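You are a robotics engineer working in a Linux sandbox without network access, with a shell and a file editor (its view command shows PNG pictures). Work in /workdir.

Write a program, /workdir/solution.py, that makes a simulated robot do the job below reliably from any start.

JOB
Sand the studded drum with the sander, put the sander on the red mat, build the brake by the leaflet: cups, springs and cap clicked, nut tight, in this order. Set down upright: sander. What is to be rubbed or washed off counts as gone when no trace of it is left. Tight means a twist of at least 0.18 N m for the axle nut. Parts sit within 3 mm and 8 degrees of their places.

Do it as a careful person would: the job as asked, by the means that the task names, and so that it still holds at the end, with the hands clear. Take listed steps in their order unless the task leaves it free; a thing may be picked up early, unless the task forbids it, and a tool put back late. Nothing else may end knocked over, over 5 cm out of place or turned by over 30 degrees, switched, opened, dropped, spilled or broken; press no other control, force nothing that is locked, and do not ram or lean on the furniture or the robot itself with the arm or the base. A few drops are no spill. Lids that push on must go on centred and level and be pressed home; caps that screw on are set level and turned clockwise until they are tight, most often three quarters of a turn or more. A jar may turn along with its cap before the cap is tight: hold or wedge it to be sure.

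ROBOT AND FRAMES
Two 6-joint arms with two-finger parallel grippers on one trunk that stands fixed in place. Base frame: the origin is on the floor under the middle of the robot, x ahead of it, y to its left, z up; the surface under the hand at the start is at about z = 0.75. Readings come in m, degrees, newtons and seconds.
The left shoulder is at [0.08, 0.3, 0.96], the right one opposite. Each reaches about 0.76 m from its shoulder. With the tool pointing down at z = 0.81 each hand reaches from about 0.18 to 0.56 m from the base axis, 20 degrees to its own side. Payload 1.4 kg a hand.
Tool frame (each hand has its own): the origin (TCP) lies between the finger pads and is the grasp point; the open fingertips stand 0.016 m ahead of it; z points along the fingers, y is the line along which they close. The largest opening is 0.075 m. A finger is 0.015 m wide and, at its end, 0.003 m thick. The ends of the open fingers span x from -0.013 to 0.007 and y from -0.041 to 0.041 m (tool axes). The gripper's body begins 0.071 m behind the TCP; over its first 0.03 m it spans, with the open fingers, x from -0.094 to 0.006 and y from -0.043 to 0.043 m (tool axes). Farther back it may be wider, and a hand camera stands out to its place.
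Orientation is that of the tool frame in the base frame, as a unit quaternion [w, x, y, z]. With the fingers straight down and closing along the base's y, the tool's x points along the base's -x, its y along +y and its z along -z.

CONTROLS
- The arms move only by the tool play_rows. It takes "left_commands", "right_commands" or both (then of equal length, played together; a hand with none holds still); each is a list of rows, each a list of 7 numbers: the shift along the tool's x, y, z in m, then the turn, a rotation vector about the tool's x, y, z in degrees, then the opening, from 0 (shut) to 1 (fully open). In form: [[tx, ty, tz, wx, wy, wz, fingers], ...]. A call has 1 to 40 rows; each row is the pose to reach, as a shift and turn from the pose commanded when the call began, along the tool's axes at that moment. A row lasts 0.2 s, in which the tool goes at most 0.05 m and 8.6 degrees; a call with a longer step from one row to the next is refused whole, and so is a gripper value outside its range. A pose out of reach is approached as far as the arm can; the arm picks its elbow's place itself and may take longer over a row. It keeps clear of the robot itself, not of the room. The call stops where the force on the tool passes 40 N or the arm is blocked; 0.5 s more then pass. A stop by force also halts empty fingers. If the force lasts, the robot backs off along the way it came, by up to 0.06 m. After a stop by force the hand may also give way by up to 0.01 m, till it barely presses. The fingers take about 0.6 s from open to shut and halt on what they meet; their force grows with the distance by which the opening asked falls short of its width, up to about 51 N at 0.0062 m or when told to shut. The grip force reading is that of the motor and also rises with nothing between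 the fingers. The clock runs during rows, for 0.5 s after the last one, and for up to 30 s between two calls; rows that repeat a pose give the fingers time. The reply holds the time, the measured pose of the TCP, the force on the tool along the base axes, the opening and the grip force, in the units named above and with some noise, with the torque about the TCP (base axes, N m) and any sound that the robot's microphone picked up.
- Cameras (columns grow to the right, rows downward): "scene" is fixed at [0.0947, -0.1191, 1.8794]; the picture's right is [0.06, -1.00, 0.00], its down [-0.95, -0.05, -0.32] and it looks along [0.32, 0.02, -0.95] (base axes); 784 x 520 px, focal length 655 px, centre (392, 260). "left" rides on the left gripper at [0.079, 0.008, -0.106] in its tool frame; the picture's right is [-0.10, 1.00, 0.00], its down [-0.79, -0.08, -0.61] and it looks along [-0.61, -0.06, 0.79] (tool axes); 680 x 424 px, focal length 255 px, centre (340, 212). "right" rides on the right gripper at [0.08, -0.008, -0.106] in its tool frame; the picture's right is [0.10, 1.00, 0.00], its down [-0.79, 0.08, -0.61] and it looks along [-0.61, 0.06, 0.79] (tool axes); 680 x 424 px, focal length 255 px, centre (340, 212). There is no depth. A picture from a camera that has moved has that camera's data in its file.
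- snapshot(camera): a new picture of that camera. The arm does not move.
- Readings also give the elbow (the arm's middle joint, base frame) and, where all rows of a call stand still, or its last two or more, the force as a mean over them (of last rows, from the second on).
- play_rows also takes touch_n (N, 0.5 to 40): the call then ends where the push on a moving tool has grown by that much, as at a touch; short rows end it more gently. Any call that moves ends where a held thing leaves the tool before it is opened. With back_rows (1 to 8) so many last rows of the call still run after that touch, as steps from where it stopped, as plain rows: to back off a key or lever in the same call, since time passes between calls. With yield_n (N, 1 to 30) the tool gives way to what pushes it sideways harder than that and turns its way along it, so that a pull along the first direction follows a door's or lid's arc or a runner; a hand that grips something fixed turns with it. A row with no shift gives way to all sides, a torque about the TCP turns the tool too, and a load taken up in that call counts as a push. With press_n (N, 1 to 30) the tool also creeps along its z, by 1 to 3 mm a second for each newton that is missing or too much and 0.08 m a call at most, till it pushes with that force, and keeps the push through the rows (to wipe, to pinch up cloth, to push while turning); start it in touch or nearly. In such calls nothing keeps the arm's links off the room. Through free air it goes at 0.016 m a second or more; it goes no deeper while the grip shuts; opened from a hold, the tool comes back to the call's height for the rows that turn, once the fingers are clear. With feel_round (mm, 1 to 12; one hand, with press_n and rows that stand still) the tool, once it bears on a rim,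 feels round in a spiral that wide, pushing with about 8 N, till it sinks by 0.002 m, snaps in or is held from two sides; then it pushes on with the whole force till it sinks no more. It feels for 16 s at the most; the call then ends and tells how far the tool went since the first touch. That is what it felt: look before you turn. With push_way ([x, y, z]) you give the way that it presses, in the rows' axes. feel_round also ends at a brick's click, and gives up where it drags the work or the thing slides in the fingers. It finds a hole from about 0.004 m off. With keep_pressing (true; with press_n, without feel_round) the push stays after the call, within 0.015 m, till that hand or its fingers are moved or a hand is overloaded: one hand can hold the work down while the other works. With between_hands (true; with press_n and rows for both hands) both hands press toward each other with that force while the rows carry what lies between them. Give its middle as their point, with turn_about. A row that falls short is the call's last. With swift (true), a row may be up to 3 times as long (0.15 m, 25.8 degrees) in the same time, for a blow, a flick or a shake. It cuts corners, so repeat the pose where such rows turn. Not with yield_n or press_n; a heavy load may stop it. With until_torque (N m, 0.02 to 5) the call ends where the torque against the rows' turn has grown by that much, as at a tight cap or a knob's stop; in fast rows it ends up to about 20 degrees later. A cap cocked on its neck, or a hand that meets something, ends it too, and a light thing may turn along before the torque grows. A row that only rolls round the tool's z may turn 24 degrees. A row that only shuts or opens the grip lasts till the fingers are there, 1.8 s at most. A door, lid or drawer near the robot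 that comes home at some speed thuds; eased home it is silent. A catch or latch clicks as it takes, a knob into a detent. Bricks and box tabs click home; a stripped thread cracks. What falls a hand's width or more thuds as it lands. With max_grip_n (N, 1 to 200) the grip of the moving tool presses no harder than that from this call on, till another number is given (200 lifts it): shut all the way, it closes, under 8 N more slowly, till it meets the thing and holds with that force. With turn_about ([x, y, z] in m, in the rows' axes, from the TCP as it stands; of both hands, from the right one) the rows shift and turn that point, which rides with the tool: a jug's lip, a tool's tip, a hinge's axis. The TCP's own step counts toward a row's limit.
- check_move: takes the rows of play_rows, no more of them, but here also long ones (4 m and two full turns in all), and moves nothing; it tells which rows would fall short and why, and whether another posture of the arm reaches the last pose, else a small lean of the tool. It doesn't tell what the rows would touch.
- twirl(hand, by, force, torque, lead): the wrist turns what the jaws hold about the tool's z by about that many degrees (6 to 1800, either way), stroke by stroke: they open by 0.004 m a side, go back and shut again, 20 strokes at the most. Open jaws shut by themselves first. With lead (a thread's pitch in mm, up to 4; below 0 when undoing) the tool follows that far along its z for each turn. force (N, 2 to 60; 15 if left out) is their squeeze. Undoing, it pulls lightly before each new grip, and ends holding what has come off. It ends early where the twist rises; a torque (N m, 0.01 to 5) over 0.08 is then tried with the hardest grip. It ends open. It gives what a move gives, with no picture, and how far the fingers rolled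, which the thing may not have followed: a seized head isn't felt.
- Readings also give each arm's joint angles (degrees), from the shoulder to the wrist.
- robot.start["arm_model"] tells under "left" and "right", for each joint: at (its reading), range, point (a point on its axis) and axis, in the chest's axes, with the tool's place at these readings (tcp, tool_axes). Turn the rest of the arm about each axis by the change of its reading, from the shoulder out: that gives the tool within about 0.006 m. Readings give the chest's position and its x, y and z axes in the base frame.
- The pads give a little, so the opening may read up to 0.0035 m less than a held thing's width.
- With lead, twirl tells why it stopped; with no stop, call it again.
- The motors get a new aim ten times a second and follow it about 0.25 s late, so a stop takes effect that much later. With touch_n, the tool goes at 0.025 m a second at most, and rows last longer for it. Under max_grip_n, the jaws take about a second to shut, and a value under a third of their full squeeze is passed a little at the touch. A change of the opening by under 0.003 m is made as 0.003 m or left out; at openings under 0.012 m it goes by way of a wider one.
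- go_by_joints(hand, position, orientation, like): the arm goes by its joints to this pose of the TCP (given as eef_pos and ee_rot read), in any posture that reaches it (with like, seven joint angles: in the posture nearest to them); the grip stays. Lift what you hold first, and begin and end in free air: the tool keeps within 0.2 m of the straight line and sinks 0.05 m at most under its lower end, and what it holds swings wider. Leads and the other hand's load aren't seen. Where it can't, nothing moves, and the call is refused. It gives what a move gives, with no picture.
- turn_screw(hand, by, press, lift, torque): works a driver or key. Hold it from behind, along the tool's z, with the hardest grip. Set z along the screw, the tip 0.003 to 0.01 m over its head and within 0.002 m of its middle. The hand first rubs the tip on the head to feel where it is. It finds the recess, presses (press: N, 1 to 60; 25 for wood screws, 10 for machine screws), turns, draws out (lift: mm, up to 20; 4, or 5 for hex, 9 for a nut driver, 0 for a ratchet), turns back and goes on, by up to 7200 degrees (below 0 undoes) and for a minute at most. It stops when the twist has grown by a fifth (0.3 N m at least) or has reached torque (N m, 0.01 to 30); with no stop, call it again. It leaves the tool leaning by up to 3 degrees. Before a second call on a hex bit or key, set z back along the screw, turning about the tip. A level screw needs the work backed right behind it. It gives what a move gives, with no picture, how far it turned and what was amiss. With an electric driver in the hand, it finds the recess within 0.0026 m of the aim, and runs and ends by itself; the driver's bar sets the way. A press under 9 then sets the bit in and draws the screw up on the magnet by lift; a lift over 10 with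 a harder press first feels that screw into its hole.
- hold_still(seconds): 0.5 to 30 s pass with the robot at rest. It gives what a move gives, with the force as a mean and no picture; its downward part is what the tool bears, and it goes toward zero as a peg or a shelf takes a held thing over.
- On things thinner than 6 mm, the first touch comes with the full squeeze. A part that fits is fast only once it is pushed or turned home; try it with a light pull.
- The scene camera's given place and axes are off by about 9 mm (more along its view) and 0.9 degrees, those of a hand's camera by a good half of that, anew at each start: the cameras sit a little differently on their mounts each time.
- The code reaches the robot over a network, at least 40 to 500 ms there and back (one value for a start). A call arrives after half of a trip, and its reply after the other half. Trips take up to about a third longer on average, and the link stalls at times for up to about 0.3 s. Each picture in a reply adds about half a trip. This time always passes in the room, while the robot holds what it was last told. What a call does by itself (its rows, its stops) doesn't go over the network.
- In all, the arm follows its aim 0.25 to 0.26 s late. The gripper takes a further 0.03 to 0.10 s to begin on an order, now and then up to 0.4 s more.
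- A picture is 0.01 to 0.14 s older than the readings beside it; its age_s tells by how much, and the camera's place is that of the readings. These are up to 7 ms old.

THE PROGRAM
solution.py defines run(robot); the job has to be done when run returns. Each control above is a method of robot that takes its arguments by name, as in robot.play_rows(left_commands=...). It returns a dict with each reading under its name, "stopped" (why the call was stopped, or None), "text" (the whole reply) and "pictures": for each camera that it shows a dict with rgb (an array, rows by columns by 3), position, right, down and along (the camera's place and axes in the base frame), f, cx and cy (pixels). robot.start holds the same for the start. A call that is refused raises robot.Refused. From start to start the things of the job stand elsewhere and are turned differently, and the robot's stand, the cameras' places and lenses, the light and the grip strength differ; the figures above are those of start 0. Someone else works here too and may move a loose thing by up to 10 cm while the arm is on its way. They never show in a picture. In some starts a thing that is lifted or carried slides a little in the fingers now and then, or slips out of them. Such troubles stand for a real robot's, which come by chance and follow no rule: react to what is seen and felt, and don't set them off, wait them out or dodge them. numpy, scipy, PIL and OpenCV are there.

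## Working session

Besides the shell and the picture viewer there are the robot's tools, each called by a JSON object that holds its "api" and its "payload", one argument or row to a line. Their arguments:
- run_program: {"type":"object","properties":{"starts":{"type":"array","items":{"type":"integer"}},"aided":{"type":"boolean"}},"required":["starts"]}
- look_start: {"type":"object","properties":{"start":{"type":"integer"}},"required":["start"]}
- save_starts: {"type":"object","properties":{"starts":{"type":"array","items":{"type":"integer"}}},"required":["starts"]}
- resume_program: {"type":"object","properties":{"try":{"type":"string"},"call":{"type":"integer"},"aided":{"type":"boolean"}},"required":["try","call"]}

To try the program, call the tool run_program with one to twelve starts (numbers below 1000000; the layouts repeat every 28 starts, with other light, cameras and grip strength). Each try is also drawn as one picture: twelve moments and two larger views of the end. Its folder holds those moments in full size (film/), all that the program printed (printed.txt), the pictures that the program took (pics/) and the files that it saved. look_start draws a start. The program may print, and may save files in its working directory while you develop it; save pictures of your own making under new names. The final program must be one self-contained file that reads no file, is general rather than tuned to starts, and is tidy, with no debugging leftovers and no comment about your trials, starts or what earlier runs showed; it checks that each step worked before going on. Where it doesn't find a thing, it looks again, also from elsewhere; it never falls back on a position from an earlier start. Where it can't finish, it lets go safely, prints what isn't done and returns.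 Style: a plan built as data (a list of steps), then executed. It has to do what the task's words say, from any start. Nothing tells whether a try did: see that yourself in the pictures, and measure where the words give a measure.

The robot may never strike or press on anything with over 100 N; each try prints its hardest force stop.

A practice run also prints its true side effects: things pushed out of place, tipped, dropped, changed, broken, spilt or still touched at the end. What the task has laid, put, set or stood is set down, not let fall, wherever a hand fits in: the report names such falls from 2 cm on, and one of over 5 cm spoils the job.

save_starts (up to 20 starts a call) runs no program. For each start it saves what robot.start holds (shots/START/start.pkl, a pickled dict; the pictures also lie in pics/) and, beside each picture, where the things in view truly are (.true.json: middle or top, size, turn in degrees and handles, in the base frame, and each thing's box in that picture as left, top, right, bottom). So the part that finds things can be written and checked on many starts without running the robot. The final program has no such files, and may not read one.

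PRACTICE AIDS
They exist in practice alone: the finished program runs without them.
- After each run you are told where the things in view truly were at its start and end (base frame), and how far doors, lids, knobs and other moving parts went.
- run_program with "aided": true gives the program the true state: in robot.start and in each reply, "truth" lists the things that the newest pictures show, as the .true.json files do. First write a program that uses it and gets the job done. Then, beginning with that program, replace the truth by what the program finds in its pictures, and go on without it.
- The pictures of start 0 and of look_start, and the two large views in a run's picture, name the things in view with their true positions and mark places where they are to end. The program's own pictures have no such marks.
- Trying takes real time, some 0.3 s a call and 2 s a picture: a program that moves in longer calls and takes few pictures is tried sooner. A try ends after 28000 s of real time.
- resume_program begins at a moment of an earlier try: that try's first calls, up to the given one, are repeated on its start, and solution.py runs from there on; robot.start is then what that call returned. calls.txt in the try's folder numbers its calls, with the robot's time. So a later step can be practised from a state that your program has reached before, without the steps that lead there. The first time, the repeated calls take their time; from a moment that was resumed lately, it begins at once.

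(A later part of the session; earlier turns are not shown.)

```bash
cd /workdir; cat src/a_base.py src/b_shape.py src/c_fit.py src/d_kin.py
```

```text
import contextlib
import functools
import itertools
from dataclasses import dataclass, replace

import cv2
import numpy as np
from scipy import ndimage
from scipy.optimize import least_squares, linear_sum_assignment
from scipy.spatial import Delaunay, cKDTree
from scipy.spatial.transform import Rotation

# ---------------------------------------------------------------------------------------------
# Poses. Lengths are in mm, angles in degrees; z = 0 is the bench top.
# ---------------------------------------------------------------------------------------------

BENCH = np.array([0.0, 0.0, 750.0])
UP = np.array([0.0, 0.0, 1.0])


def unit(v):
    v = np.asarray(v, float)
    return v / np.maximum(np.linalg.norm(v, axis=-1, keepdims=True), 1e-12)


def shift(x=0.0, y=0.0, z=0.0):
    pose = np.eye(4)
    pose[:3, 3] = x, y, z
    return pose


def turn(rotvec):
    pose = np.eye(4)
    pose[:3, :3] = Rotation.from_rotvec(rotvec, degrees=True).as_matrix()
    return pose


def _axis_turn(i, j, angle):
    angle = np.radians(angle)
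    pose = np.zeros(angle.shape + (4, 4)) + np.eye(4)
    pose[..., i, i] = pose[..., j, j] = np.cos(angle)
    pose[..., j, i] = np.sin(angle)
    pose[..., i, j] = -pose[..., j, i]
    return pose


def rx(angle):
    return _axis_turn(1, 2, angle)


def ry(angle):
    return _axis_turn(2, 0, angle)


def rz(angle):
    return _axis_turn(0, 1, angle)


def inv(pose):
    out = np.eye(4)
    out[:3, :3] = pose[:3, :3].T
    out[:3, 3] = -pose[:3, :3].T @ pose[:3, 3]
    return out


def apply(pose, points):
    """Points moved by a pose, or one list of points by each of many poses."""
    place = pose[:3, 3] if pose.ndim == 2 else pose[..., None, :3, 3]
    return np.asarray(points, float) @ np.swapaxes(pose[..., :3, :3], -1, -2) + place


def step_pose(step):
    """The pose made of a shift (first three numbers) and a rotation vector (last three)."""
    pose = turn(step[3:])
    pose[:3, 3] = step[:3]
    return pose


def pose_step(pose):
    return np.r_[pose[:3, 3], Rotation.from_matrix(pose[:3, :3]).as_rotvec(degrees=True)]


def adjoint(pose):
    """Maps a small step of a frame, in its own axes, to the same motion in the outer axes."""
    out = np.zeros((6, 6))
    out[:3, :3] = out[3:, 3:] = pose[:3, :3]
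    out[:3, 3:] = np.radians(np.cross(pose[:3, 3], pose[:3, :3].T).T)
    return out


def angle_of(x, y):
    return np.degrees(np.arctan2(y, x))


def heading(v):
    return float(angle_of(v[0], v[1]))


def wrap(angle, period=360.0):
    return (angle + period / 2) % period - period / 2


def lean(pose):
    """The angle between a pose's z and the vertical."""
    return float(np.degrees(np.arccos(np.clip(pose[2, 2], -1, 1))))


def along(start, end):
    """A pose at one point whose z points at another."""
    way = unit(np.subtract(end, start))
    return shift(*start) @ rz(heading(way)) @ ry(np.degrees(np.arccos(way[2])))


def arc(radius, first, last, count, centre=(0.0, 0.0)):
    angles = np.radians(np.linspace(first, last, count))
    return np.c_[np.cos(angles), np.sin(angles)] * radius + centre


def ring(radius, count=16, centre=(0.0, 0.0)):
    return arc(radius, 0, 360, count + 1, centre)[:-1]


def box(x0, x1, y0, y1):
    return np.array([[x0, y0], [x1, y0], [x1, y1], [x0, y1]], float)


# ---------------------------------------------------------------------------------------------
# Shapes: triangles that hide things, and sampled edges that can be matched to a picture.
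# ---------------------------------------------------------------------------------------------


GREY = (-0.8, -0.4, 1.2)
BLACK = (-0.8, -0.4, 0.8)
OLIVE = (-1.8, 2.1, -0.2)
GOLD = (-0.8, 1.8, -1.0)
BRASS = (-0.7, 1.4, -0.3)
STEEL = (-1.0, 0.3, 1.0)
RED = (0.7, -0.9, 0.1)
YELLOW = (0.2, 0.7, -0.9)
RUST = (0.8, 0.0, -1.0)
CREAM = (0.1, 0.4, 0.0)
PALE = (0.3, 0.3, -0.1)
WHITE = (0.1, 0.2, 0.4)


@dataclass
class Shape:
    faces: np.ndarray     # triangles
    points: np.ndarray    # samples on the edges
    tangents: np.ndarray
    normals: np.ndarray   # of the two faces that meet at each sample
    marks: np.ndarray     # matched 0: never, 1: as an outline, 2: also as a crease, 3: as the edge of a bright top
    cues: np.ndarray      # the mix of red, green and blue that is higher inside the outline

    def __add__(self, other):
        return Shape(*(np.concatenate(pair) for pair in zip(vars(self).values(), vars(other).values())))

    def placed(self, pose):
        spin = pose[:3, :3].T
        return Shape(apply(pose, self.faces), apply(pose, self.points), self.tangents @ spin,
                     self.normals @ spin, self.marks, self.cues)

    def edges(self, eye):
        """Which samples are on an edge that shows from the eye, if nothing hides them."""
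        facing = np.einsum("nkj,nj->nk", self.normals, eye - self.points) > 0
        return np.flatnonzero(np.where(self.marks >= 2, facing.any(1), facing[:, 0] != facing[:, 1]))


def build_shape(faces, edges, cue, spacing):
    """edges: rows of (start, end, normal, normal, mark)."""
    points, tangents, normals, marks = [], [], [], []
    for start, end, first, second, mark in edges:
        if mark:
            count = max(1, round(np.linalg.norm(end - start) / spacing))
            points += list(start + np.outer((np.arange(count) + 0.5) / count, end - start))
            tangents += [end - start] * count
            normals += [[first, second]] * count
            marks += [mark] * count
    return Shape(np.reshape(faces, (-1, 3, 3)), np.reshape(points, (-1, 3)), unit(np.reshape(tangents, (-1, 3))),
                 np.reshape(normals, (-1, 2, 3)), np.array(marks), np.tile(cue, (len(marks), 1)))


def lathe(profile, cue, count=48, spacing=2.0):
    """A turned body. profile: (radius, height, mark) with the material on the left of the way."""
    plan = np.array([p[:2] for p in profile], float)
    marks = [p[2] for p in profile]
    along = unit(np.diff(plan, axis=0))
    outward = np.c_[along[:, 1], -along[:, 0]]

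    def spun(rows, angles):
        return np.stack(np.broadcast_arrays(np.outer(rows[:, 0], np.cos(angles)),
                                            np.outer(rows[:, 0], np.sin(angles)), rows[:, 1:]), -1)

    angles = np.linspace(0, 2 * np.pi, count + 1)
    grid = spun(plan, angles)
    normal = spun(outward, angles + np.pi / count)
    edges = []
    for i, j in itertools.product(range(len(plan)), range(count)):
        if plan[i, 0] > 0:
            edges.append((grid[i, j], grid[i, j + 1], normal[max(i - 1, 0), j],
                          normal[min(i, len(along) - 1), j], marks[i]))
        if i < len(along) and along[i, 1] > 0.3 and abs(plan[i + 1, 1] - plan[i, 1]) > 1.5:
            edges.append((grid[i, j], grid[i + 1, j], normal[i, j - 1 if j else count - 1], normal[i, j], 1))
    coarse = grid[:, ::count // (12 if plan[:, 0].max() < 15 else 24)]
    a, b, c, d = coarse[:-1, :-1], coarse[:-1, 1:], coarse[1:, 1:], coarse[1:, :-1]
    return build_shape(np.stack([np.stack([a, b, c], -2), np.stack([a, c, d], -2)]), edges, cue, spacing)


def prism(outline, low, high, cue, holes=(), marks=(2, 2), spacing=2.0):
    """An upright prism over a counter-clockwise outline; marks: of its lower and upper edges."""
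    outline = np.asarray(outline, float)
    faces, edges = [], []
    for loop in [outline] + [np.asarray(hole, float)[::-1] for hole in holes]:
        below, above = (np.c_[loop, np.full(len(loop), z)] for z in (low, high))
        sides = np.cross(unit(np.roll(below, -1, 0) - below), UP)
        for j in range(len(loop)):
            k = (j + 1) % len(loop)
            sharp = sides[j] @ sides[j - 1] < 0.7
            edges += [(below[j], below[k], sides[j], -UP, marks[0]), (above[j], above[k], sides[j], UP, marks[1]),
                      (below[j], above[j], sides[j], sides[j - 1], (2 if sharp else 1) * (high - low > 4))]
            faces += [[below[j], below[k], above[k]], [below[j], above[k], above[j]]]
    for corners in outline[Delaunay(outline).simplices]:
        if cv2.pointPolygonTest(outline.astype(np.float32), tuple(corners.mean(0)), False) > 0:
            faces += [np.c_[corners, np.full(3, high)], np.c_[corners[::-1], np.full(3, low)]]
    return build_shape(faces, edges, cue, spacing)


def loft(sections, cue, marks=(1, 1, 1, 1), ends=(1, 1), spacing=2.0):
    """A body through counter-clockwise sections, lowest first; marks: of the edges along it."""
    grid = np.asarray(sections, float)
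    a, b, c, d = grid[:-1], np.roll(grid[:-1], -1, 1), np.roll(grid[1:], -1, 1), grid[1:]
    normal = unit(np.cross(c - a, d - b))
    caps = [unit(np.cross(end[1] - end[0], end[2] - end[1])) for end in (grid[0, ::-1], grid[-1])]
    faces = list(np.stack([np.stack([a, b, c], -2), np.stack([a, c, d], -2)]).reshape(-1, 3, 3))
    edges = []
    for j in range(grid.shape[1]):
        edges += [(a[i, j], d[i, j], normal[i, j], normal[i, j - 1], marks[j]) for i in range(len(a))]
        edges += [(a[0, j], b[0, j], normal[0, j], caps[0], ends[0]),
                  (d[-1, j], c[-1, j], normal[-1, j], caps[1], ends[1])]
        if j >= 2:
            faces += [grid[0, [0, j, j - 1]], grid[-1, [0, j - 1, j]]]
    return build_shape(faces, edges, cue, spacing)



def rod(start, end, radius, cue):
    length = np.linalg.norm(np.subtract(end, start))
    return lathe([(0, 0, 0), (radius, 0, 0), (radius, length, 0), (0, length, 0)], cue, 24, 1.5).placed(along(start, end))


def pin(radius, low, high, bevel, cue):
    return lathe([(0, low, 0), (radius, low, 1), (radius, high - bevel, 1), (radius - bevel, high, 1), (0, high, 0)],
                 cue, 24, 1.2)


def unmatched(shape):
    """The shape as something that only hides and stands in the way."""
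    return Shape(shape.faces, *(values[:0] for values in list(vars(shape).values())[1:]))


def joined(*shapes):
    return functools.reduce(Shape.__add__, shapes)


# ---------------------------------------------------------------------------------------------
# Pictures, and the matching of shapes to the edges in them.
# ---------------------------------------------------------------------------------------------

NO_FACES = np.zeros((0, 3, 3))
SPREADS = (5, 3, 2, 1.3, 0.9, 0.7)   # pixels within which edges are sought, round by round


class Picture:
    """A picture with its lens; `told` is the camera's pose as the robot gives it."""

    def __init__(self, data):
        self.rgb = np.ascontiguousarray(data["rgb"])
        self.smooth = cv2.GaussianBlur(self.rgb.astype(np.float32), (0, 0), 0.6)
        self.focal, self.centre = data["f"], np.array([data["cx"] - 0.5, data["cy"] - 0.5])
        self.size = np.array(self.rgb.shape[1::-1])
        self.told = np.eye(4)
        self.told[:3, :3] = Rotation.from_matrix(np.c_[data["right"], data["down"], data["along"]]).as_matrix()
        self.told[:3, 3] = np.array(data["position"]) * 1000 - BENCH
        self.blind = np.zeros(self.rgb.shape[:2], np.uint8)

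    def project(self, points):
        """Pixels of points that are given in the camera's frame."""
        return points[..., :2] / np.maximum(points[..., 2:], 1.0) * self.focal + self.centre

    def rays(self, pixels):
        flat = (np.asarray(pixels, float) - self.centre) / self.focal
        return np.concatenate([flat, np.ones_like(flat[..., :1])], -1)

    def open_at(self, pixels, margin=3):
        inside = (pixels > margin).all(-1) & (pixels < self.size - 1 - margin).all(-1)
        column, row = np.moveaxis(np.clip(np.round(pixels), 0, self.size - 1).astype(int), -1, 0)
        return inside & (self.blind[row, column] == 0)

    def shows(self, points):
        return (points[..., 2] > 20) & self.open_at(self.project(points))

    def sample(self, pixels, image=None):
        grid = np.asarray(pixels, np.float32)
        return cv2.remap(self.smooth if image is None else image, grid[..., 0], grid[..., 1],
                         cv2.INTER_LINEAR, borderMode=cv2.BORDER_REPLICATE)


def hidden(points, faces, slack=2.0):
    """Which points lie behind one of the triangles; all in the camera's frame."""
    out = np.zeros(len(points), bool)
    if not len(points):
        return out
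    spots = points[:, :2] / np.maximum(points[:, 2:], 1)
    corners = (faces[..., :2] / np.maximum(faces[..., 2:], 1)).transpose(1, 0, 2)
    faces = faces[((np.minimum.reduce(corners) < spots.max(0)) & (np.maximum.reduce(corners) > spots.min(0))).all(1)]
    normal = np.cross(faces[:, 1] - faces[:, 0], faces[:, 2] - faces[:, 0])
    offset = np.einsum("ij,ij->i", normal, faces[:, 0])
    front = offset < -1e-6
    faces, normal, offset = faces[front], normal[front], offset[front]
    rays = unit(points).astype(np.float32)
    walls = unit(np.cross(faces, np.roll(faces, -1, 1))).astype(np.float32)
    i, j = np.nonzero((rays @ walls[:, 0].T <= 1e-7) & (rays @ walls[:, 1].T <= 1e-7) & (rays @ walls[:, 2].T <= 1e-7))
    depth = offset[j] / np.minimum(np.einsum("ij,ij->i", rays[i], normal[j]), -1e-9)
    out[i[depth < np.linalg.norm(points[i], axis=1) - slack]] = True
    return out


class Outline:
    """The edge samples of a shape that a picture shows. pose: the shape in the camera's frame."""

    def __init__(self, picture, shape, pose, others=NO_FACES):
        index = shape.edges(inv(pose)[:3, 3])
        index = index[picture.shows(apply(pose, shape.points[index]))]
        index = index[~hidden(apply(pose, shape.points[index]), apply(pose, shape.faces), 2.5)]
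        points = apply(pose, shape.points[index])
        pixels = picture.project(points)
        along = picture.project(points + 0.1 * shape.tangents[index] @ pose[:3, :3].T) - pixels
        keep = np.linalg.norm(along, axis=1) * points[:, 2] > 0.02 * picture.focal
        along = unit(along)
        across = along[:, ::-1] * [1, -1]
        beside = picture.rays(pixels + np.multiply.outer([-1.5, 1.5], across)) * points[:, 2:]
        keep &= ~hidden(beside.reshape(-1, 3), others).reshape(2, -1).any(0)
        self.picture, self.index = picture, index[keep]
        self.points, self.pixels = shape.points[self.index], pixels[keep]
        self.along, self.across = along[keep], across[keep]
        rays, normals = picture.rays(self.pixels), shape.normals[self.index]
        bright = shape.marks[self.index] == 3
        self.crease = (np.einsum("nkj,nj->nk", normals, rays @ pose[:3, :3]) < 0).all(1) & ~bright
        away = normals.sum(1) * np.where(bright[:, None], [1, 1, 0], 1) @ pose[:3, :3].T
        plane = np.cross(rays, np.c_[self.along, np.zeros(len(rays))])
        outward = np.sign(np.einsum("ij,ij->i", plane, away) * np.einsum("ij,ij->i", plane[:, :2], self.across))
        cues = shape.cues[self.index]
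        self.cues = np.where(bright[:, None], PALE + cues / 2, cues) * outward[:, None]
        self.swell = outward * ~self.crease

    def contrast(self, change):
        """How much each change of colour across a sample looks like that sample's edge."""
        signed = np.maximum(np.einsum("nsc,nc->ns", change, self.cues), 0)
        plain = np.abs(change.mean(2))
        tint = np.linalg.norm(change - change.mean(2, keepdims=True), axis=2)
        return np.where(self.crease[:, None], 0.35 * plain + 0.7 * tint, signed + 0.1 * plain)

    def search(self, reach):
        """Finds the picture's edges within reach across each sample."""
        steps = np.arange(-reach - 1.0, reach + 1.01, 0.5)
        self.offsets = self.strengths = np.zeros((0, 1))
        if len(self.index):
            line = self.pixels[:, None] + steps[:, None] * self.across[:, None]
            profile = sum(self.picture.sample(line + k * self.along[:, None]) for k in (-1.2, 0, 1.2)) / 3
            slope = self.contrast((profile[:, :-2] - profile[:, 2:]) * 120 / (profile.mean((1, 2), keepdims=True) + 20))
            before, peak, after = slope[:, :-2], slope[:, 1:-1], slope[:, 2:]
            crest = (peak > before) & (peak >= after) & (peak > 2)
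            self.offsets = steps[2:-2] + 0.25 * (before - after) / np.minimum(before - 2 * peak + after, -1e-6) * crest
            self.strengths = crest * peak / (peak + 8) * 2 * peak / (slope.max(1, keepdims=True) + peak + 1e-6)
        return self

    def gaps(self, pose, points=None):
        moved = self.picture.project(apply(pose, self.points if points is None else points))
        return np.einsum("ij,ij->i", moved - self.pixels, self.across)

    def targets(self, gaps, spread):
        """For each sample the offset that it is drawn to, and how much it counts."""
        belief = self.strengths * np.exp(-0.5 * ((self.offsets - gaps[:, None]) / spread) ** 2)
        total = belief.sum(1)
        return (belief * self.offsets).sum(1) / (total + 1e-12), total / (total + 0.15)

    def slopes(self, pose):
        """The change of each gap with a small step of the shape in its own frame, and with blur."""
        seen = apply(pose, self.points)
        pull = np.c_[self.across, -np.einsum("ij,ij->i", self.across, seen[:, :2]) / seen[:, 2]]
        pull = pull * self.picture.focal / seen[:, 2:] @ pose[:3, :3]
        return np.c_[pull, np.radians(np.cross(self.points, pull)), self.swell]

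    def slide(self, reach, stride=2.0):
        """The shift in pixels at which the whole outline fits best, and how well."""
        if not len(self.index):
            return np.zeros(2), 0.0
        steps = np.arange(-reach, reach + 0.1, stride)
        shifts = np.stack(np.meshgrid(steps, steps), -1).reshape(-1, 2)
        image = cv2.GaussianBlur(self.picture.smooth, (0, 0), stride * 0.5)
        at = self.pixels[:, None] + shifts
        inner, outer = (self.picture.sample(at + k * stride * self.across[:, None], image) for k in (-1, 1))
        slope = self.contrast((inner - outer) * 120 / ((inner + outer).mean(2, keepdims=True) / 2 + 20))
        scores = np.where(self.picture.open_at(at), slope / (slope + 15), 0.15).mean(0)
        return shifts[scores.argmax()], float(scores.max())



# ---------------------------------------------------------------------------------------------
# The arms' kinematics. Joints: base, shoulder, elbow, wrist pitch, wrist swing, roll.
# ---------------------------------------------------------------------------------------------

SIDES = {"left": 1, "right": -1}
UPPER_ARM, FOREARM, FOREARM_BEND, WRIST = 264.0, 252.3, 13.78, 74.0
TCP_FROM_WRIST = np.array([44.0, 0.0, 166.4])
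LINK_MASSES = {1: (1.2, (0, 0, 132)), 2: (0.8, (0, 0, 130)), 3: (0.4, (-20, 0, 50)), 4: (0.4, (0, 0, 20)),
               5: (0.7, (10, 0, 80))}


def shoulder(side):
    return np.array([60.0, 300.0 * SIDES[side], 210.0])


def link_poses(side, joints):
    """The poses of the six links, each with its origin on its joint's axis, and of the tool."""
    s, joints = SIDES[side], np.moveaxis(joints, -1, 0)
    steps = (shift(*shoulder(side)) @ rz(-s * joints[0]), shift(20) @ ry(joints[1]),
             shift(z=UPPER_ARM) @ ry(joints[2] - FOREARM_BEND), shift(z=FOREARM) @ ry(joints[3] + FOREARM_BEND),
             shift(z=WRIST) @ rx(s * (90 - joints[4])), rz(-s * joints[5]), shift(*TCP_FROM_WRIST))
    return list(itertools.accumulate(steps, np.matmul))


def forward(side, joints):
    return link_poses(side, joints)[-1]


def inverse(side, pose):
    """The joint angles for one or many poses of the tool, elbow up; NaN where the arm is too short."""
    s = SIDES[side]
    x, y, z = np.moveaxis(pose[..., :3, 3] - pose[..., :3, :3] @ TCP_FROM_WRIST - shoulder(side), -1, 0)
    base = angle_of(x, y)
    local = rz(-base) @ pose
    pitch = angle_of(local[..., 2, 2], local[..., 0, 2]) % 360
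    local = ry(-pitch) @ local
    swing = angle_of(local[..., 2, 2], -local[..., 1, 2])
    local = rx(-swing) @ local
    roll = angle_of(local[..., 0, 0], local[..., 1, 0])
    out = np.hypot(x, y) - 20 - WRIST * np.sin(np.radians(pitch))
    up = z - WRIST * np.cos(np.radians(pitch))
    cosine = (out ** 2 + up ** 2 - UPPER_ARM ** 2 - FOREARM ** 2) / (2 * UPPER_ARM * FOREARM)
    bend = np.arccos(np.where(np.abs(cosine) <= 1, cosine, np.nan))
    upper = angle_of(up, out) - angle_of(UPPER_ARM + FOREARM * cosine, FOREARM * np.sin(bend))
    elbow = np.degrees(bend) + FOREARM_BEND
    return np.stack([-s * base, upper, elbow, pitch - upper - elbow, 90 - s * swing, -s * roll], -1)


def screws(side, links):
    """Columns: the motion, in the base's axes, for one degree of each joint."""
    s = SIDES[side]
    axes = np.array([link[:3, k] * sign for link, k, sign in zip(links, (2, 1, 1, 1, 0, 2), (-s, 1, 1, 1, -s, -s))])
    return np.c_[np.radians(np.cross([link[:3, 3] for link in links[:6]], axes)), axes].T


def joint_torques(side, joints, force, point, torque=(0.0, 0.0, 0.0)):
    """What a force (N) at a point of the tool and a torque (N m) come to at the joints."""
    moment = np.cross(point, force) / 1000 + torque
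    return screws(side, link_poses(side, joints)).T @ np.r_[np.degrees(force) / 1000, moment]


def weight_torques(side, joints):
    links = link_poses(side, joints)
    motions, torques = screws(side, links), np.zeros(6)
    for k, (mass, centre) in LINK_MASSES.items():
        force = -9.81 * mass * UP
        torques[:k + 1] += motions[:, :k + 1].T @ np.r_[np.degrees(force), np.cross(apply(links[k], centre), force)] / 1000
    return torques
```

```bash
cd /workdir; cat src/e_belief.py src/f_parts.py src/i_kinds.py
```

```text
# ---------------------------------------------------------------------------------------------
# Belief: one Gaussian over the arms' errors and the things' poses, sharpened by every picture.
# A frame is a function of the unknowns; it gives a pose and that pose's motion for each unknown.
# ---------------------------------------------------------------------------------------------


class Belief:
    def __init__(self):
        self.mean, self.cov, self.blocks = np.zeros(0), np.zeros((0, 0)), {}

    def reset(self, key, sigma, mean=0.0):
        """Forgets a block of unknowns, or makes a new one."""
        if key not in self.blocks:
            self.blocks[key] = slice(len(self.mean), len(self.mean) + len(sigma))
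            self.mean, self.cov = np.pad(self.mean, (0, len(sigma))), np.pad(self.cov, (0, len(sigma)))
        self.fade(key, np.zeros(len(sigma)), sigma)
        self.mean[self.blocks[key]] = mean

    def fade(self, key, kept, sigma):
        """Keeps a share of each unknown of a block and adds fresh doubt."""
        block = self.blocks[key]
        self.mean[block] *= kept
        self.cov[block] *= np.reshape(kept, (-1, 1))
        self.cov[:, block] *= kept
        self.cov[block, block] += np.diag(np.square(sigma))

    def stepped(self, x, key, pose, pivot, outer=None):
        """The frame at a pose within an outer one, moved by a block's step along and about a pivot's axes."""
        block = self.blocks[key]
        parent, motion = outer(x) if outer else (np.eye(4), np.zeros((6, len(x))))
        motion[:, block] += adjoint(parent @ pivot @ shift(*x[block][:3]))
        return parent @ pivot @ step_pose(x[block]) @ inv(pivot) @ pose, motion

    def slid(self, picture, camera, sight, reach):
        """The unknowns, changed so that a sight lies where its whole outline fits best, within a reach in pixels."""
        (pose,), chain = self.relative(self.mean, camera, [sight])
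        outline = Outline(picture, sight.shape, pose)
        slopes = outline.slopes(pose) @ chain
        offsets = outline.across @ outline.slide(reach)[0]
        return self.mean + self.cov @ np.linalg.solve(slopes.T @ slopes @ self.cov + 30 * np.eye(len(self.mean)), slopes.T @ offsets)

    def fit(self, picture, camera, sights, hiders=NO_FACES, reach=0, spreads=SPREADS):
        """The belief as it would be after laying the sights on the picture."""
        x = self.slid(picture, camera, sights[0], reach) if reach else self.mean.copy()
        size = 7 * len(sights)
        doubt = np.diag(np.concatenate([sight.doubt for sight in sights]) ** 2)
        extra = np.zeros(size)
        for spread in spreads:
            poses, chain = self.relative(x, camera, sights)
            faces = [apply(pose, sight.shape.faces) for sight, pose in zip(sights, poses)]
            fixed = apply(inv(camera(self.mean)[0]), hiders)
            outlines = [Outline(picture, sight.shape, pose, np.concatenate([fixed] + faces[:k] + faces[k + 1:]))
                        .search(2 * spread + 1) for k, (sight, pose) in enumerate(zip(sights, poses))]
            prior = chain @ self.cov @ chain.T + doubt
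            origin = chain @ (x - self.mean)
            all_slopes = [outline.slopes(pose) for outline, pose in zip(outlines, poses)]
            for _ in range(4):
                steps = chain @ (x - self.mean) + extra
                weight, pull, scores = np.zeros((size, size)), np.zeros(size), []
                for k, (outline, slopes) in enumerate(zip(outlines, all_slopes)):
                    block = slice(7 * k, 7 * k + 7)
                    gaps = slopes @ (steps - origin)[block]
                    targets, weights = outline.targets(gaps, spread)
                    scores.append(weights.sum() / max(len(gaps), 1))
                    weights = weights / (1 + spread) ** 2 * 2
                    weight[block, block] = slopes.T @ (slopes * weights[:, None])
                    pull[block] = slopes.T @ (weights * (targets - gaps))
                gain = np.linalg.inv(np.eye(size) + weight @ prior)
                drive = gain @ (pull + weight @ steps)
                x, extra = self.mean + self.cov @ chain.T @ drive, doubt @ drive
        linked = self.cov @ chain.T
        cov = self.cov - linked @ gain @ weight @ linked.T
        return Fit(x, (cov + cov.T) / 2, scores, [len(outline.index) for outline in outlines],
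                   float(np.sqrt(drive @ prior @ drive)))

    @staticmethod
    def relative(x, camera, sights):
        eye, eye_motion = camera(x)
        poses, chain = [], np.zeros((len(sights), 7, len(x)))
        for k, sight in enumerate(sights):
            pose, motion = sight.frame(x)
            poses.append(inv(eye) @ pose)
            chain[k, :6] = adjoint(inv(pose)) @ (motion - eye_motion)
        return poses, chain.reshape(-1, len(x))

    def accept(self, fit):
        self.mean, self.cov = fit.mean, fit.cov


@dataclass
class Fit:
    mean: np.ndarray
    cov: np.ndarray
    scores: list      # for each sight, the share of its edge samples that met an edge
    counts: list      # for each sight, the number of its edge samples in view
    surprise: float   # how far the unknowns moved, in standard deviations


@dataclass
class Sight:
    """A shape that rides on a frame."""
    shape: Shape
    frame: object

    @property
    def doubt(self):
        """The error of the model itself, as a step and as a swell of the outline in pixels."""
        reach = np.ptp(self.shape.points, axis=0).max() / 2
        return np.r_[[0.12] * 3, [np.degrees(0.12 / reach)] * 3, 0.25]


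class Thing:
    """A thing of some kind; it stands on the bench or rides on a holder (a hand or another thing)."""

    def __init__(self, belief, kind, pose, sigma):
        self.belief, self.kind = belief, kind
        self.put(pose, sigma)

    def put(self, pose, sigma, holder=None, pivot=None):
        """Starts afresh from a pose within the holder, with doubts along and about a pivot's axes."""
        self.base, self.holder = pose, holder
        self.pivot = shift(*apply(pose, self.kind.middle)) if pivot is None else pivot
        self.belief.reset(self, sigma)

    def loosen(self, sigma):
        self.belief.fade(self, np.ones(6), sigma)

    def frame(self, x):
        return self.belief.stepped(x, self, self.base, self.pivot, self.holder and self.holder.frame)

    @property
    def pose(self):
        return self.frame(self.belief.mean)[0]

    @property
    def sight(self):
        return Sight(self.kind.shape, self.frame)


# ---------------------------------------------------------------------------------------------
# The things of the job. The plate's x points from the anchor pins to the cylinder's pocket.
# ---------------------------------------------------------------------------------------------

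DECK, COLLAR_TOP, SHOULDER_TOP, SPINDLE_TOP = 45.3, 70.5, 137.9, 156.4
ANCHOR, HOLD_DOWN, SPRING_HOLE, POCKET = (-55.2, 16.1), (0.1, 56.45), (37.0, 43.3), 56.0
ANCHOR_TOP, HOLD_DOWN_TOP, SHOE_WEB, DRUM_FOOT = 66.4, 68.7, 59.3, 42.7

PLATE_SHAPE = joined(
    lathe([(0, 36.3, 0), (100.45, 36.3, 1), (100.45, 45.3, 1), (97.55, 45.3, 3), (97.55, 38.2, 0), (71.8, 38.2, 0),
           (71.8, DECK, 0), (0, DECK, 0)], OLIVE, 96, 3),
    lathe([(0, DECK, 0), (14, DECK, 1), (14, COLLAR_TOP, 1), (9.93, COLLAR_TOP, 0), (9.93, SHOULDER_TOP - 1, 1),
           (8.93, SHOULDER_TOP, 1), (6.6, SHOULDER_TOP, 0), (6.6, SPINDLE_TOP - 1.5, 1), (5.1, SPINDLE_TOP, 1),
           (0, SPINDLE_TOP, 0)], GREY),
    *(pin(4.92, DECK, ANCHOR_TOP, 2, GREY).placed(shift(ANCHOR[0], s * ANCHOR[1])) for s in (1, -1)),
    *(pin(2.24, DECK, HOLD_DOWN_TOP, 1, GREY).placed(shift(HOLD_DOWN[0], s * HOLD_DOWN[1])) for s in (1, -1)),
    unmatched(prism(box(-75, 75, -75, 75), 0, 11, RED)))

CYLINDER_BOOT = lathe([(0, 13.1, 0), (9.45, 13.1, 0), (9.45, 16.55, 1), (6.95, 18.95, 1), (0, 18.95, 0)], BLACK)
CYLINDER_SHAPE = joined(
    joined(lathe([(0, -13.1, 0), (9.8, -13.1, 2), (10.85, -12.1, 1), (10.85, 12.1, 1), (9.8, 13.1, 2), (0, 13.1, 0)], STEEL),
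           CYLINDER_BOOT, CYLINDER_BOOT.placed(rx(180))).placed(shift(z=16) @ ry(90)),
    prism(box(-11.75, 11.75, -9.6, 9.6), 0, 10.1, STEEL, marks=(1, 2)))

# The right shoe about the plate's axis, with z = 0 in the middle of its web; the left one is the same turned over.
SHOE_SHAPE = joined(
    prism(np.r_[arc(66, 207.3, 333.7, 24), [(64.1, -20.3), (48.5, -20.3)], arc(45.3, 324.5, 215, 16),
                arc(10.4, 23.4, 203.9, 5, (-55, -15.7))], -1.4, 1.4, BLACK, [ring(5.37, 20, (-55, -15.7))], (1, 1), 1.5),
    prism(np.r_[arc(68.5, 207.3, 333.7, 24), arc(66, 333.7, 207.3, 24)], -14, 14, BLACK, marks=(1, 1)),
    prism(np.r_[arc(71.9, 211.8, 329.5, 24), arc(68.5, 329.5, 211.8, 24)], -13.5, 13.5, CREAM, marks=(1, 3))
).placed(shift(-0.07, -0.88) @ rz(-0.49))

CUP_SHAPE = lathe([(2.75, 0, 0), (8.5, 0, 0), (8.5, 1.8, 1), (6.3, 1.8, 0), (6.3, 10.2, 0), (8.5, 10.2, 0), (8.5, 12, 3),
                   (2.75, 12, 3), (2.75, 0, 0)], BRASS, 48, 1.5)

# The spring about its coil's middle, hooks down.
SPRING_HOOK = rod((24, 0, 0.2), (42.6, 0, -5.05), 1.3, RED) + rod((42.6, 0, -5.05), (43.3, 0, -13), 1.3, RED)
SPRING_SHAPE = joined(lathe([(0, -24, 0), (5.1, -24, 1), (5.1, 24, 1), (0, 24, 0)], RED).placed(ry(90)),
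                      SPRING_HOOK, SPRING_HOOK.placed(rz(180)))

BEARING_SHAPE = lathe([(10.1, 0, 0), (21, 0, 0), (21, 12, 3), (18.45, 12, 3), (18.45, 11.4, 0), (13.15, 11.4, 0),
                       (13.15, 12, 3), (10.1, 12, 3), (10.1, 0, 0)], STEEL)
SPACER_SHAPE = lathe([(10.3, 0, 0), (13.35, 0, 1), (13.35, 44, 2), (10.3, 44, 3), (10.3, 0, 0)], BLACK)
WASHER_SHAPE = lathe([(7.4, 0, 0), (16, 0, 0), (16, 3, 3), (7.4, 3, 3), (7.4, 0, 0)], STEEL)
NUT_SHAPE = prism(ring(12.6, 6), 0, 12, BRASS, [ring(7.2, 24)], (1, 3), 1.5)
CAP_SHAPE = lathe([(0, 0, 0), (29.5, 0, 0), (29.5, 7.3, 3), (24.85, 7.3, 0), (24.85, 25.4, 3), (20.5, 30, 1), (0, 30, 0)], STEEL)

CONE = np.array([(74.85, 45.1), (48.5, 66.8)])
STUD, STUD_WIDTH, STUD_ANGLES = 38.05, 9.2, (45, 135, 225, 315)
DRUM_SHAPE = joined(
    unmatched(lathe([(0, 0, 0), (94, 0, 0), (94, 12, 0), (89, 44, 0), (*CONE[0], 0), (*CONE[1], 0), (0, 60, 0)], STEEL)),
    lathe([(*CONE[1], 0), (47.5, 66, 0), (27.8, 66, 0), (27.8, 95, 1), (26.8, 96, 2), (21.15, 96, 2), (21.15, 85.1, 0),
           (14.7, 85.1, 2), (14.7, 60, 0), (0, 60, 0)], STEEL),
    *(pin(STUD_WIDTH / 2, 66, 87.4, 0.3, GOLD).placed(rz(angle) @ shift(STUD)) for angle in STUD_ANGLES))
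RUST_SHAPE = lathe([(CONE[0, 0] + 0.5, CONE[0, 1], 0), (*CONE[0], 2), (*CONE[1], 2), (CONE[1, 0] - 0.5, CONE[1, 1], 0)], RUST, 96, 3)

SANDER_SHAPE = (prism(box(-30, 30, -16, 16), 0, 15.1, BLACK, marks=(1, 1))
                + prism(box(-28.5, 28.5, -14, 14), 15.1, 36, YELLOW, marks=(2, 1)))
MAT_SHAPE = prism(box(-48, 48, -36, 36), 0, 5, RED, marks=(1, 1), spacing=3)

RACK_SHAPE = joined(prism(box(-45, 45, -16, 16), 0, 10.7, CREAM),
                    *(prism(box(x - 2, x + 2, -16, 16), 10.7, 14, CREAM, marks=(0, 2)) for x in (-38, -22, 22, 38)))
STAND_SHAPE = lathe([(0, 0, 0), (30, 0, 0), (30, 3, 0), (11, 3, 0), (11, 12, 0), (0, 12, 0)], CREAM)
LEAFLET_SHAPE = (prism([(-96, 0), (-94, 0), (55, 265), (53, 265)], -210, 210, WHITE, marks=(1, 1), spacing=6)
                 + unmatched(prism([(-90, 0), (96, 0), (45, 170)], -205, 205, WHITE))).placed(rx(90))
# ---------------------------------------------------------------------------------------------
# Kinds of things, and the ways to take hold of them.
# ---------------------------------------------------------------------------------------------


@dataclass(eq=False)
class Grasp:
    pose: np.ndarray    # of the tool, in the thing's frame
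    width: float
    cost: float = 0.0
    last: float = 0.0   # the further cost of fitting the thing with this grasp
    above: float = 0.0  # how far above its seat the thing has to be let go


@functools.cache
def pinch(floor, pitch, depth=11.0):
    """The tool at a pitch, gripping the z axis `depth` ahead of the TCP, with the fingertips down to floor."""
    pose = ry(180 - pitch) @ shift(z=-depth)
    return shift(z=floor - apply(pose, FINGER_CORNERS)[:, 2].min()) @ pose


def touch(height, pitch, opening=0.0):
    """The tool at a pitch, with the lower edge of its fingertips at a height on the z axis."""
    return Grasp(shift(z=height) @ ry(180 - pitch) @ shift(*-TIP_EDGE), opening, (pitch / 30) ** 2)


TIP_EDGE = np.array([4.6, 0.0, 16.7])
PITCHES = (0, 10, 20, 28, 35, 42, 48, 54, 61, 66)
ALL_PITCHES = (-42, -30, -15, *PITCHES)   # what lies close to the robot is taken with the fingers pointing back


def upright_grasps(width, floor, depth=11.0, cost=0.0, **costs):
    return [Grasp(pinch(floor, pitch, depth), width, cost + (pitch < 0), **costs) for pitch in ALL_PITCHES]


def spins(count):
    return rz(np.arange(count) * 360 / count)


# Paints: the mix of the logarithms of red, green and blue that is about 1 higher on a thing than on the bench.
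PAINTS = {"olive": (-10.8, 24.7, -14.8), "white": (0.5, 0.6, 0.9), "grey": (-3.0, 0, 3.0), "shiny": (-0.9, 0.5, 1.9), "black": (-1.7, -0.3, 1.1),
          "dark": (-0.9, -0.4, 0.1), "red": (1.9, -3.8, 1.9), "yellow": (-2.2, 4.4, -2.2), "brass": (-5.5, 11, -5.5),
          "tan": (2.5, 1.5, 0), "rust": (3.0, 0, -2.0), "copper": (4.5, -14, 9.5)}


@dataclass(eq=False)
class Kind:
    name: str
    shape: Shape
    paint: str
    turns: np.ndarray   # under which it looks the same
    grasps: list = ()
    spare: float = 12.0  # how much wider than itself the jaws come down on it
    weight: float = 0.0
    touches: list = ()   # of the fingertips, to press it home
    tugs: list = ()      # pinches that are good only to draw it along
    lies: list = (np.eye(4),)   # the poses in which it rests
    faint: int = 1              # how hard it is to tell by its paint
    waist: float = np.inf       # beyond this, along its x, it is dark

    def points(self):
        size = np.ptp(self.shape.faces)
        return cloud(self.shape.faces, 1.6 if size < 150 else 2.2 if size < 300 else 8)

    def middle(self):
        return (self.points.min(0) + self.points.max(0)) / 2


def shoe_grasps(face):
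    """Across the rim and lining; face: -1 for the shoe that lies turned over."""
    return [Grasp(rz(face * angle) @ shift(y=-69.8 * face) @ rz(way) @ pinch(3.6, pitch), 6.0, abs(angle) / 80 + (pitch < 0))
            for angle in (-26, -13, 13, 26) for way in (0, 180) for pitch in ALL_PITCHES[:-2]]


def spring_grasps():
    """The coil has six flats; a grip on two of them cannot roll."""
    rolls = {30: 0.0, 90: 0.0, 50: 1.0, 72: 1.0, 108: 1.0, 15: 1.5, 0: 1.5}
    return [Grasp(shift(x) @ rx(roll) @ pinch(floor, pitch, 13), 9.6, abs(x) / 60 + (3 + floor) / 3 + rolls[abs(roll)],
                  0.0 if abs(roll) == 30 else np.inf)
            for roll in {sign * roll for roll in rolls for sign in (1, -1)}
            for x, floor in ((0, -3), (0, -1.5), (-12, -3), (-12, -1.5), (-20, -3), (-20, -1.5), (-25, -3), (0, 0))
            for pitch in PITCHES[1:-2]]


SPRING_TUGS = [Grasp(shift(x) @ rx(roll) @ rz(skew) @ pinch(-4, pitch, 14), width + abs(skew) * slope, abs(skew) / 60 + abs(x) / 30)
               for x, width, slope in ((0, 22, 0.5), (-14, 22, 0.5), (-32, 20, 0.3), (-39, 20, 0.15))
               for roll in (72, -72) for skew in range(-70, 71, 10) for pitch in (20, 35, 42, 46, 50)]
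CYLINDER_TUGS = [Grasp(shift(-15, 0, 16) @ rx(tilt) @ rz(skew) @ ry(180 - pitch) @ shift(z=-13), 16 + abs(skew) / 4,
                       abs(tilt) / 60 + abs(skew) / 30)
                 for tilt in range(-60, 61, 10) for skew in (0, -10, 10, -20, 20) for pitch in range(6, 87, 8)]


PLATE = Kind("plate", PLATE_SHAPE, "olive", spins(1))
LEAFLET = Kind("leaflet", LEAFLET_SHAPE, "white", spins(1))
RACK = Kind("rack", RACK_SHAPE, "tan", spins(2))
STAND = Kind("stand", STAND_SHAPE, "tan", spins(2))
MAT = Kind("red mat", MAT_SHAPE, "red", spins(2))
SANDER = Kind("sander", SANDER_SHAPE, "yellow", spins(2),
              [Grasp(rz(90) @ pinch(18, pitch, 6), 57.0, last=abs(pitch - 30) / 15) for pitch in PITCHES]
              + upright_grasps(28, 18, 6, last=2.5))
CYLINDER = Kind("wheel cylinder", CYLINDER_SHAPE, "copper", spins(2),
                [Grasp(shift(x, 0, 16) @ rx(tilt) @ pinch(-4 if tilt else -7, pitch, 9), 21.7,
                       abs(tilt) / 60 + abs(x) / 6 + (pitch < 0), 0.0 if abs(tilt) < 30 and not x else np.inf)
                 for x in (0, -12) for tilt in (0, -12, 12, -22, 22, -35, 35) for pitch in ALL_PITCHES], tugs=CYLINDER_TUGS, waist=13.2, faint=2)
RIGHT_SHOE = Kind("right shoe", SHOE_SHAPE, "black", spins(1), shoe_grasps(1), lies=[shift(z=14)])
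LEFT_SHOE = Kind("left shoe", SHOE_SHAPE.placed(rx(180)), "black", spins(1), shoe_grasps(-1), lies=[shift(z=14)])
SHOES = (RIGHT_SHOE, LEFT_SHOE)
CUP = Kind("cup", CUP_SHAPE, "brass", spins(24),
           [grasp for floor in (2.5, 5) for grasp in upright_grasps(17, floor, cost=floor / 10)]
           + upright_grasps(17, 8, 13, cost=1.0, last=2.0, above=5.5),
           touches=[touch(12, pitch) for pitch in PITCHES[1:]])
SPRING = Kind("spring", SPRING_SHAPE, "red", spins(2), spring_grasps(), 7.0, lies=[shift(z=5.2) @ rx(72), shift(z=16.2)], tugs=SPRING_TUGS,
              touches=[replace(straddle, pose=rx(roll) @ rz(skew) @ straddle.pose, cost=straddle.cost + abs(skew) / 30 + abs(roll) / 15)
                       for skew in (0, -15, 15, -30, 30) for roll in (0, -8, 8) for pitch in PITCHES[1:]
                       for straddle in [touch(3.5, pitch, 6.0 / np.cos(np.radians(skew)))]])
BEARING = Kind("bearing", BEARING_SHAPE, "grey", spins(24), upright_grasps(42, 2.5) + upright_grasps(42, 7, 13, cost=0.5, above=7.0),
               touches=[touch(12, pitch, 29) for pitch in PITCHES])
SPACER = Kind("spacer", SPACER_SHAPE, "dark", spins(24), upright_grasps(26.7, 20, 6))
DRUM = Kind("drum", DRUM_SHAPE, "grey rust", spins(4), 
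            [Grasp(rz(skew) @ grasp.pose, grasp.width, abs(skew) / 30) for skew in (0, -12, 12) for grasp in upright_grasps(55.6, 73, 5)],
            faint=2)
WASHER = Kind("washer", WASHER_SHAPE, "grey shiny", spins(24), 
              upright_grasps(32, -1.5, 13, above=4.0) + upright_grasps(32, 0, 13, cost=0.5, above=2.5), 8.0,
              lies=[np.eye(4), shift(z=12)])
NUT = Kind("nut", NUT_SHAPE, "brass", spins(6), upright_grasps(21.8, 2.5))
CAP = Kind("cap", CAP_SHAPE, "grey shiny", spins(24), upright_grasps(49.7, 10, 8), touches=[touch(30, pitch) for pitch in PITCHES[1:]],
           tugs=[Grasp(shift(x) @ pinch(floor, pitch, 14), 50, abs(x) / 8) for x in (0, -4, -8) for floor in (12, 16, 19) for pitch in range(50, 61, 2)])
```

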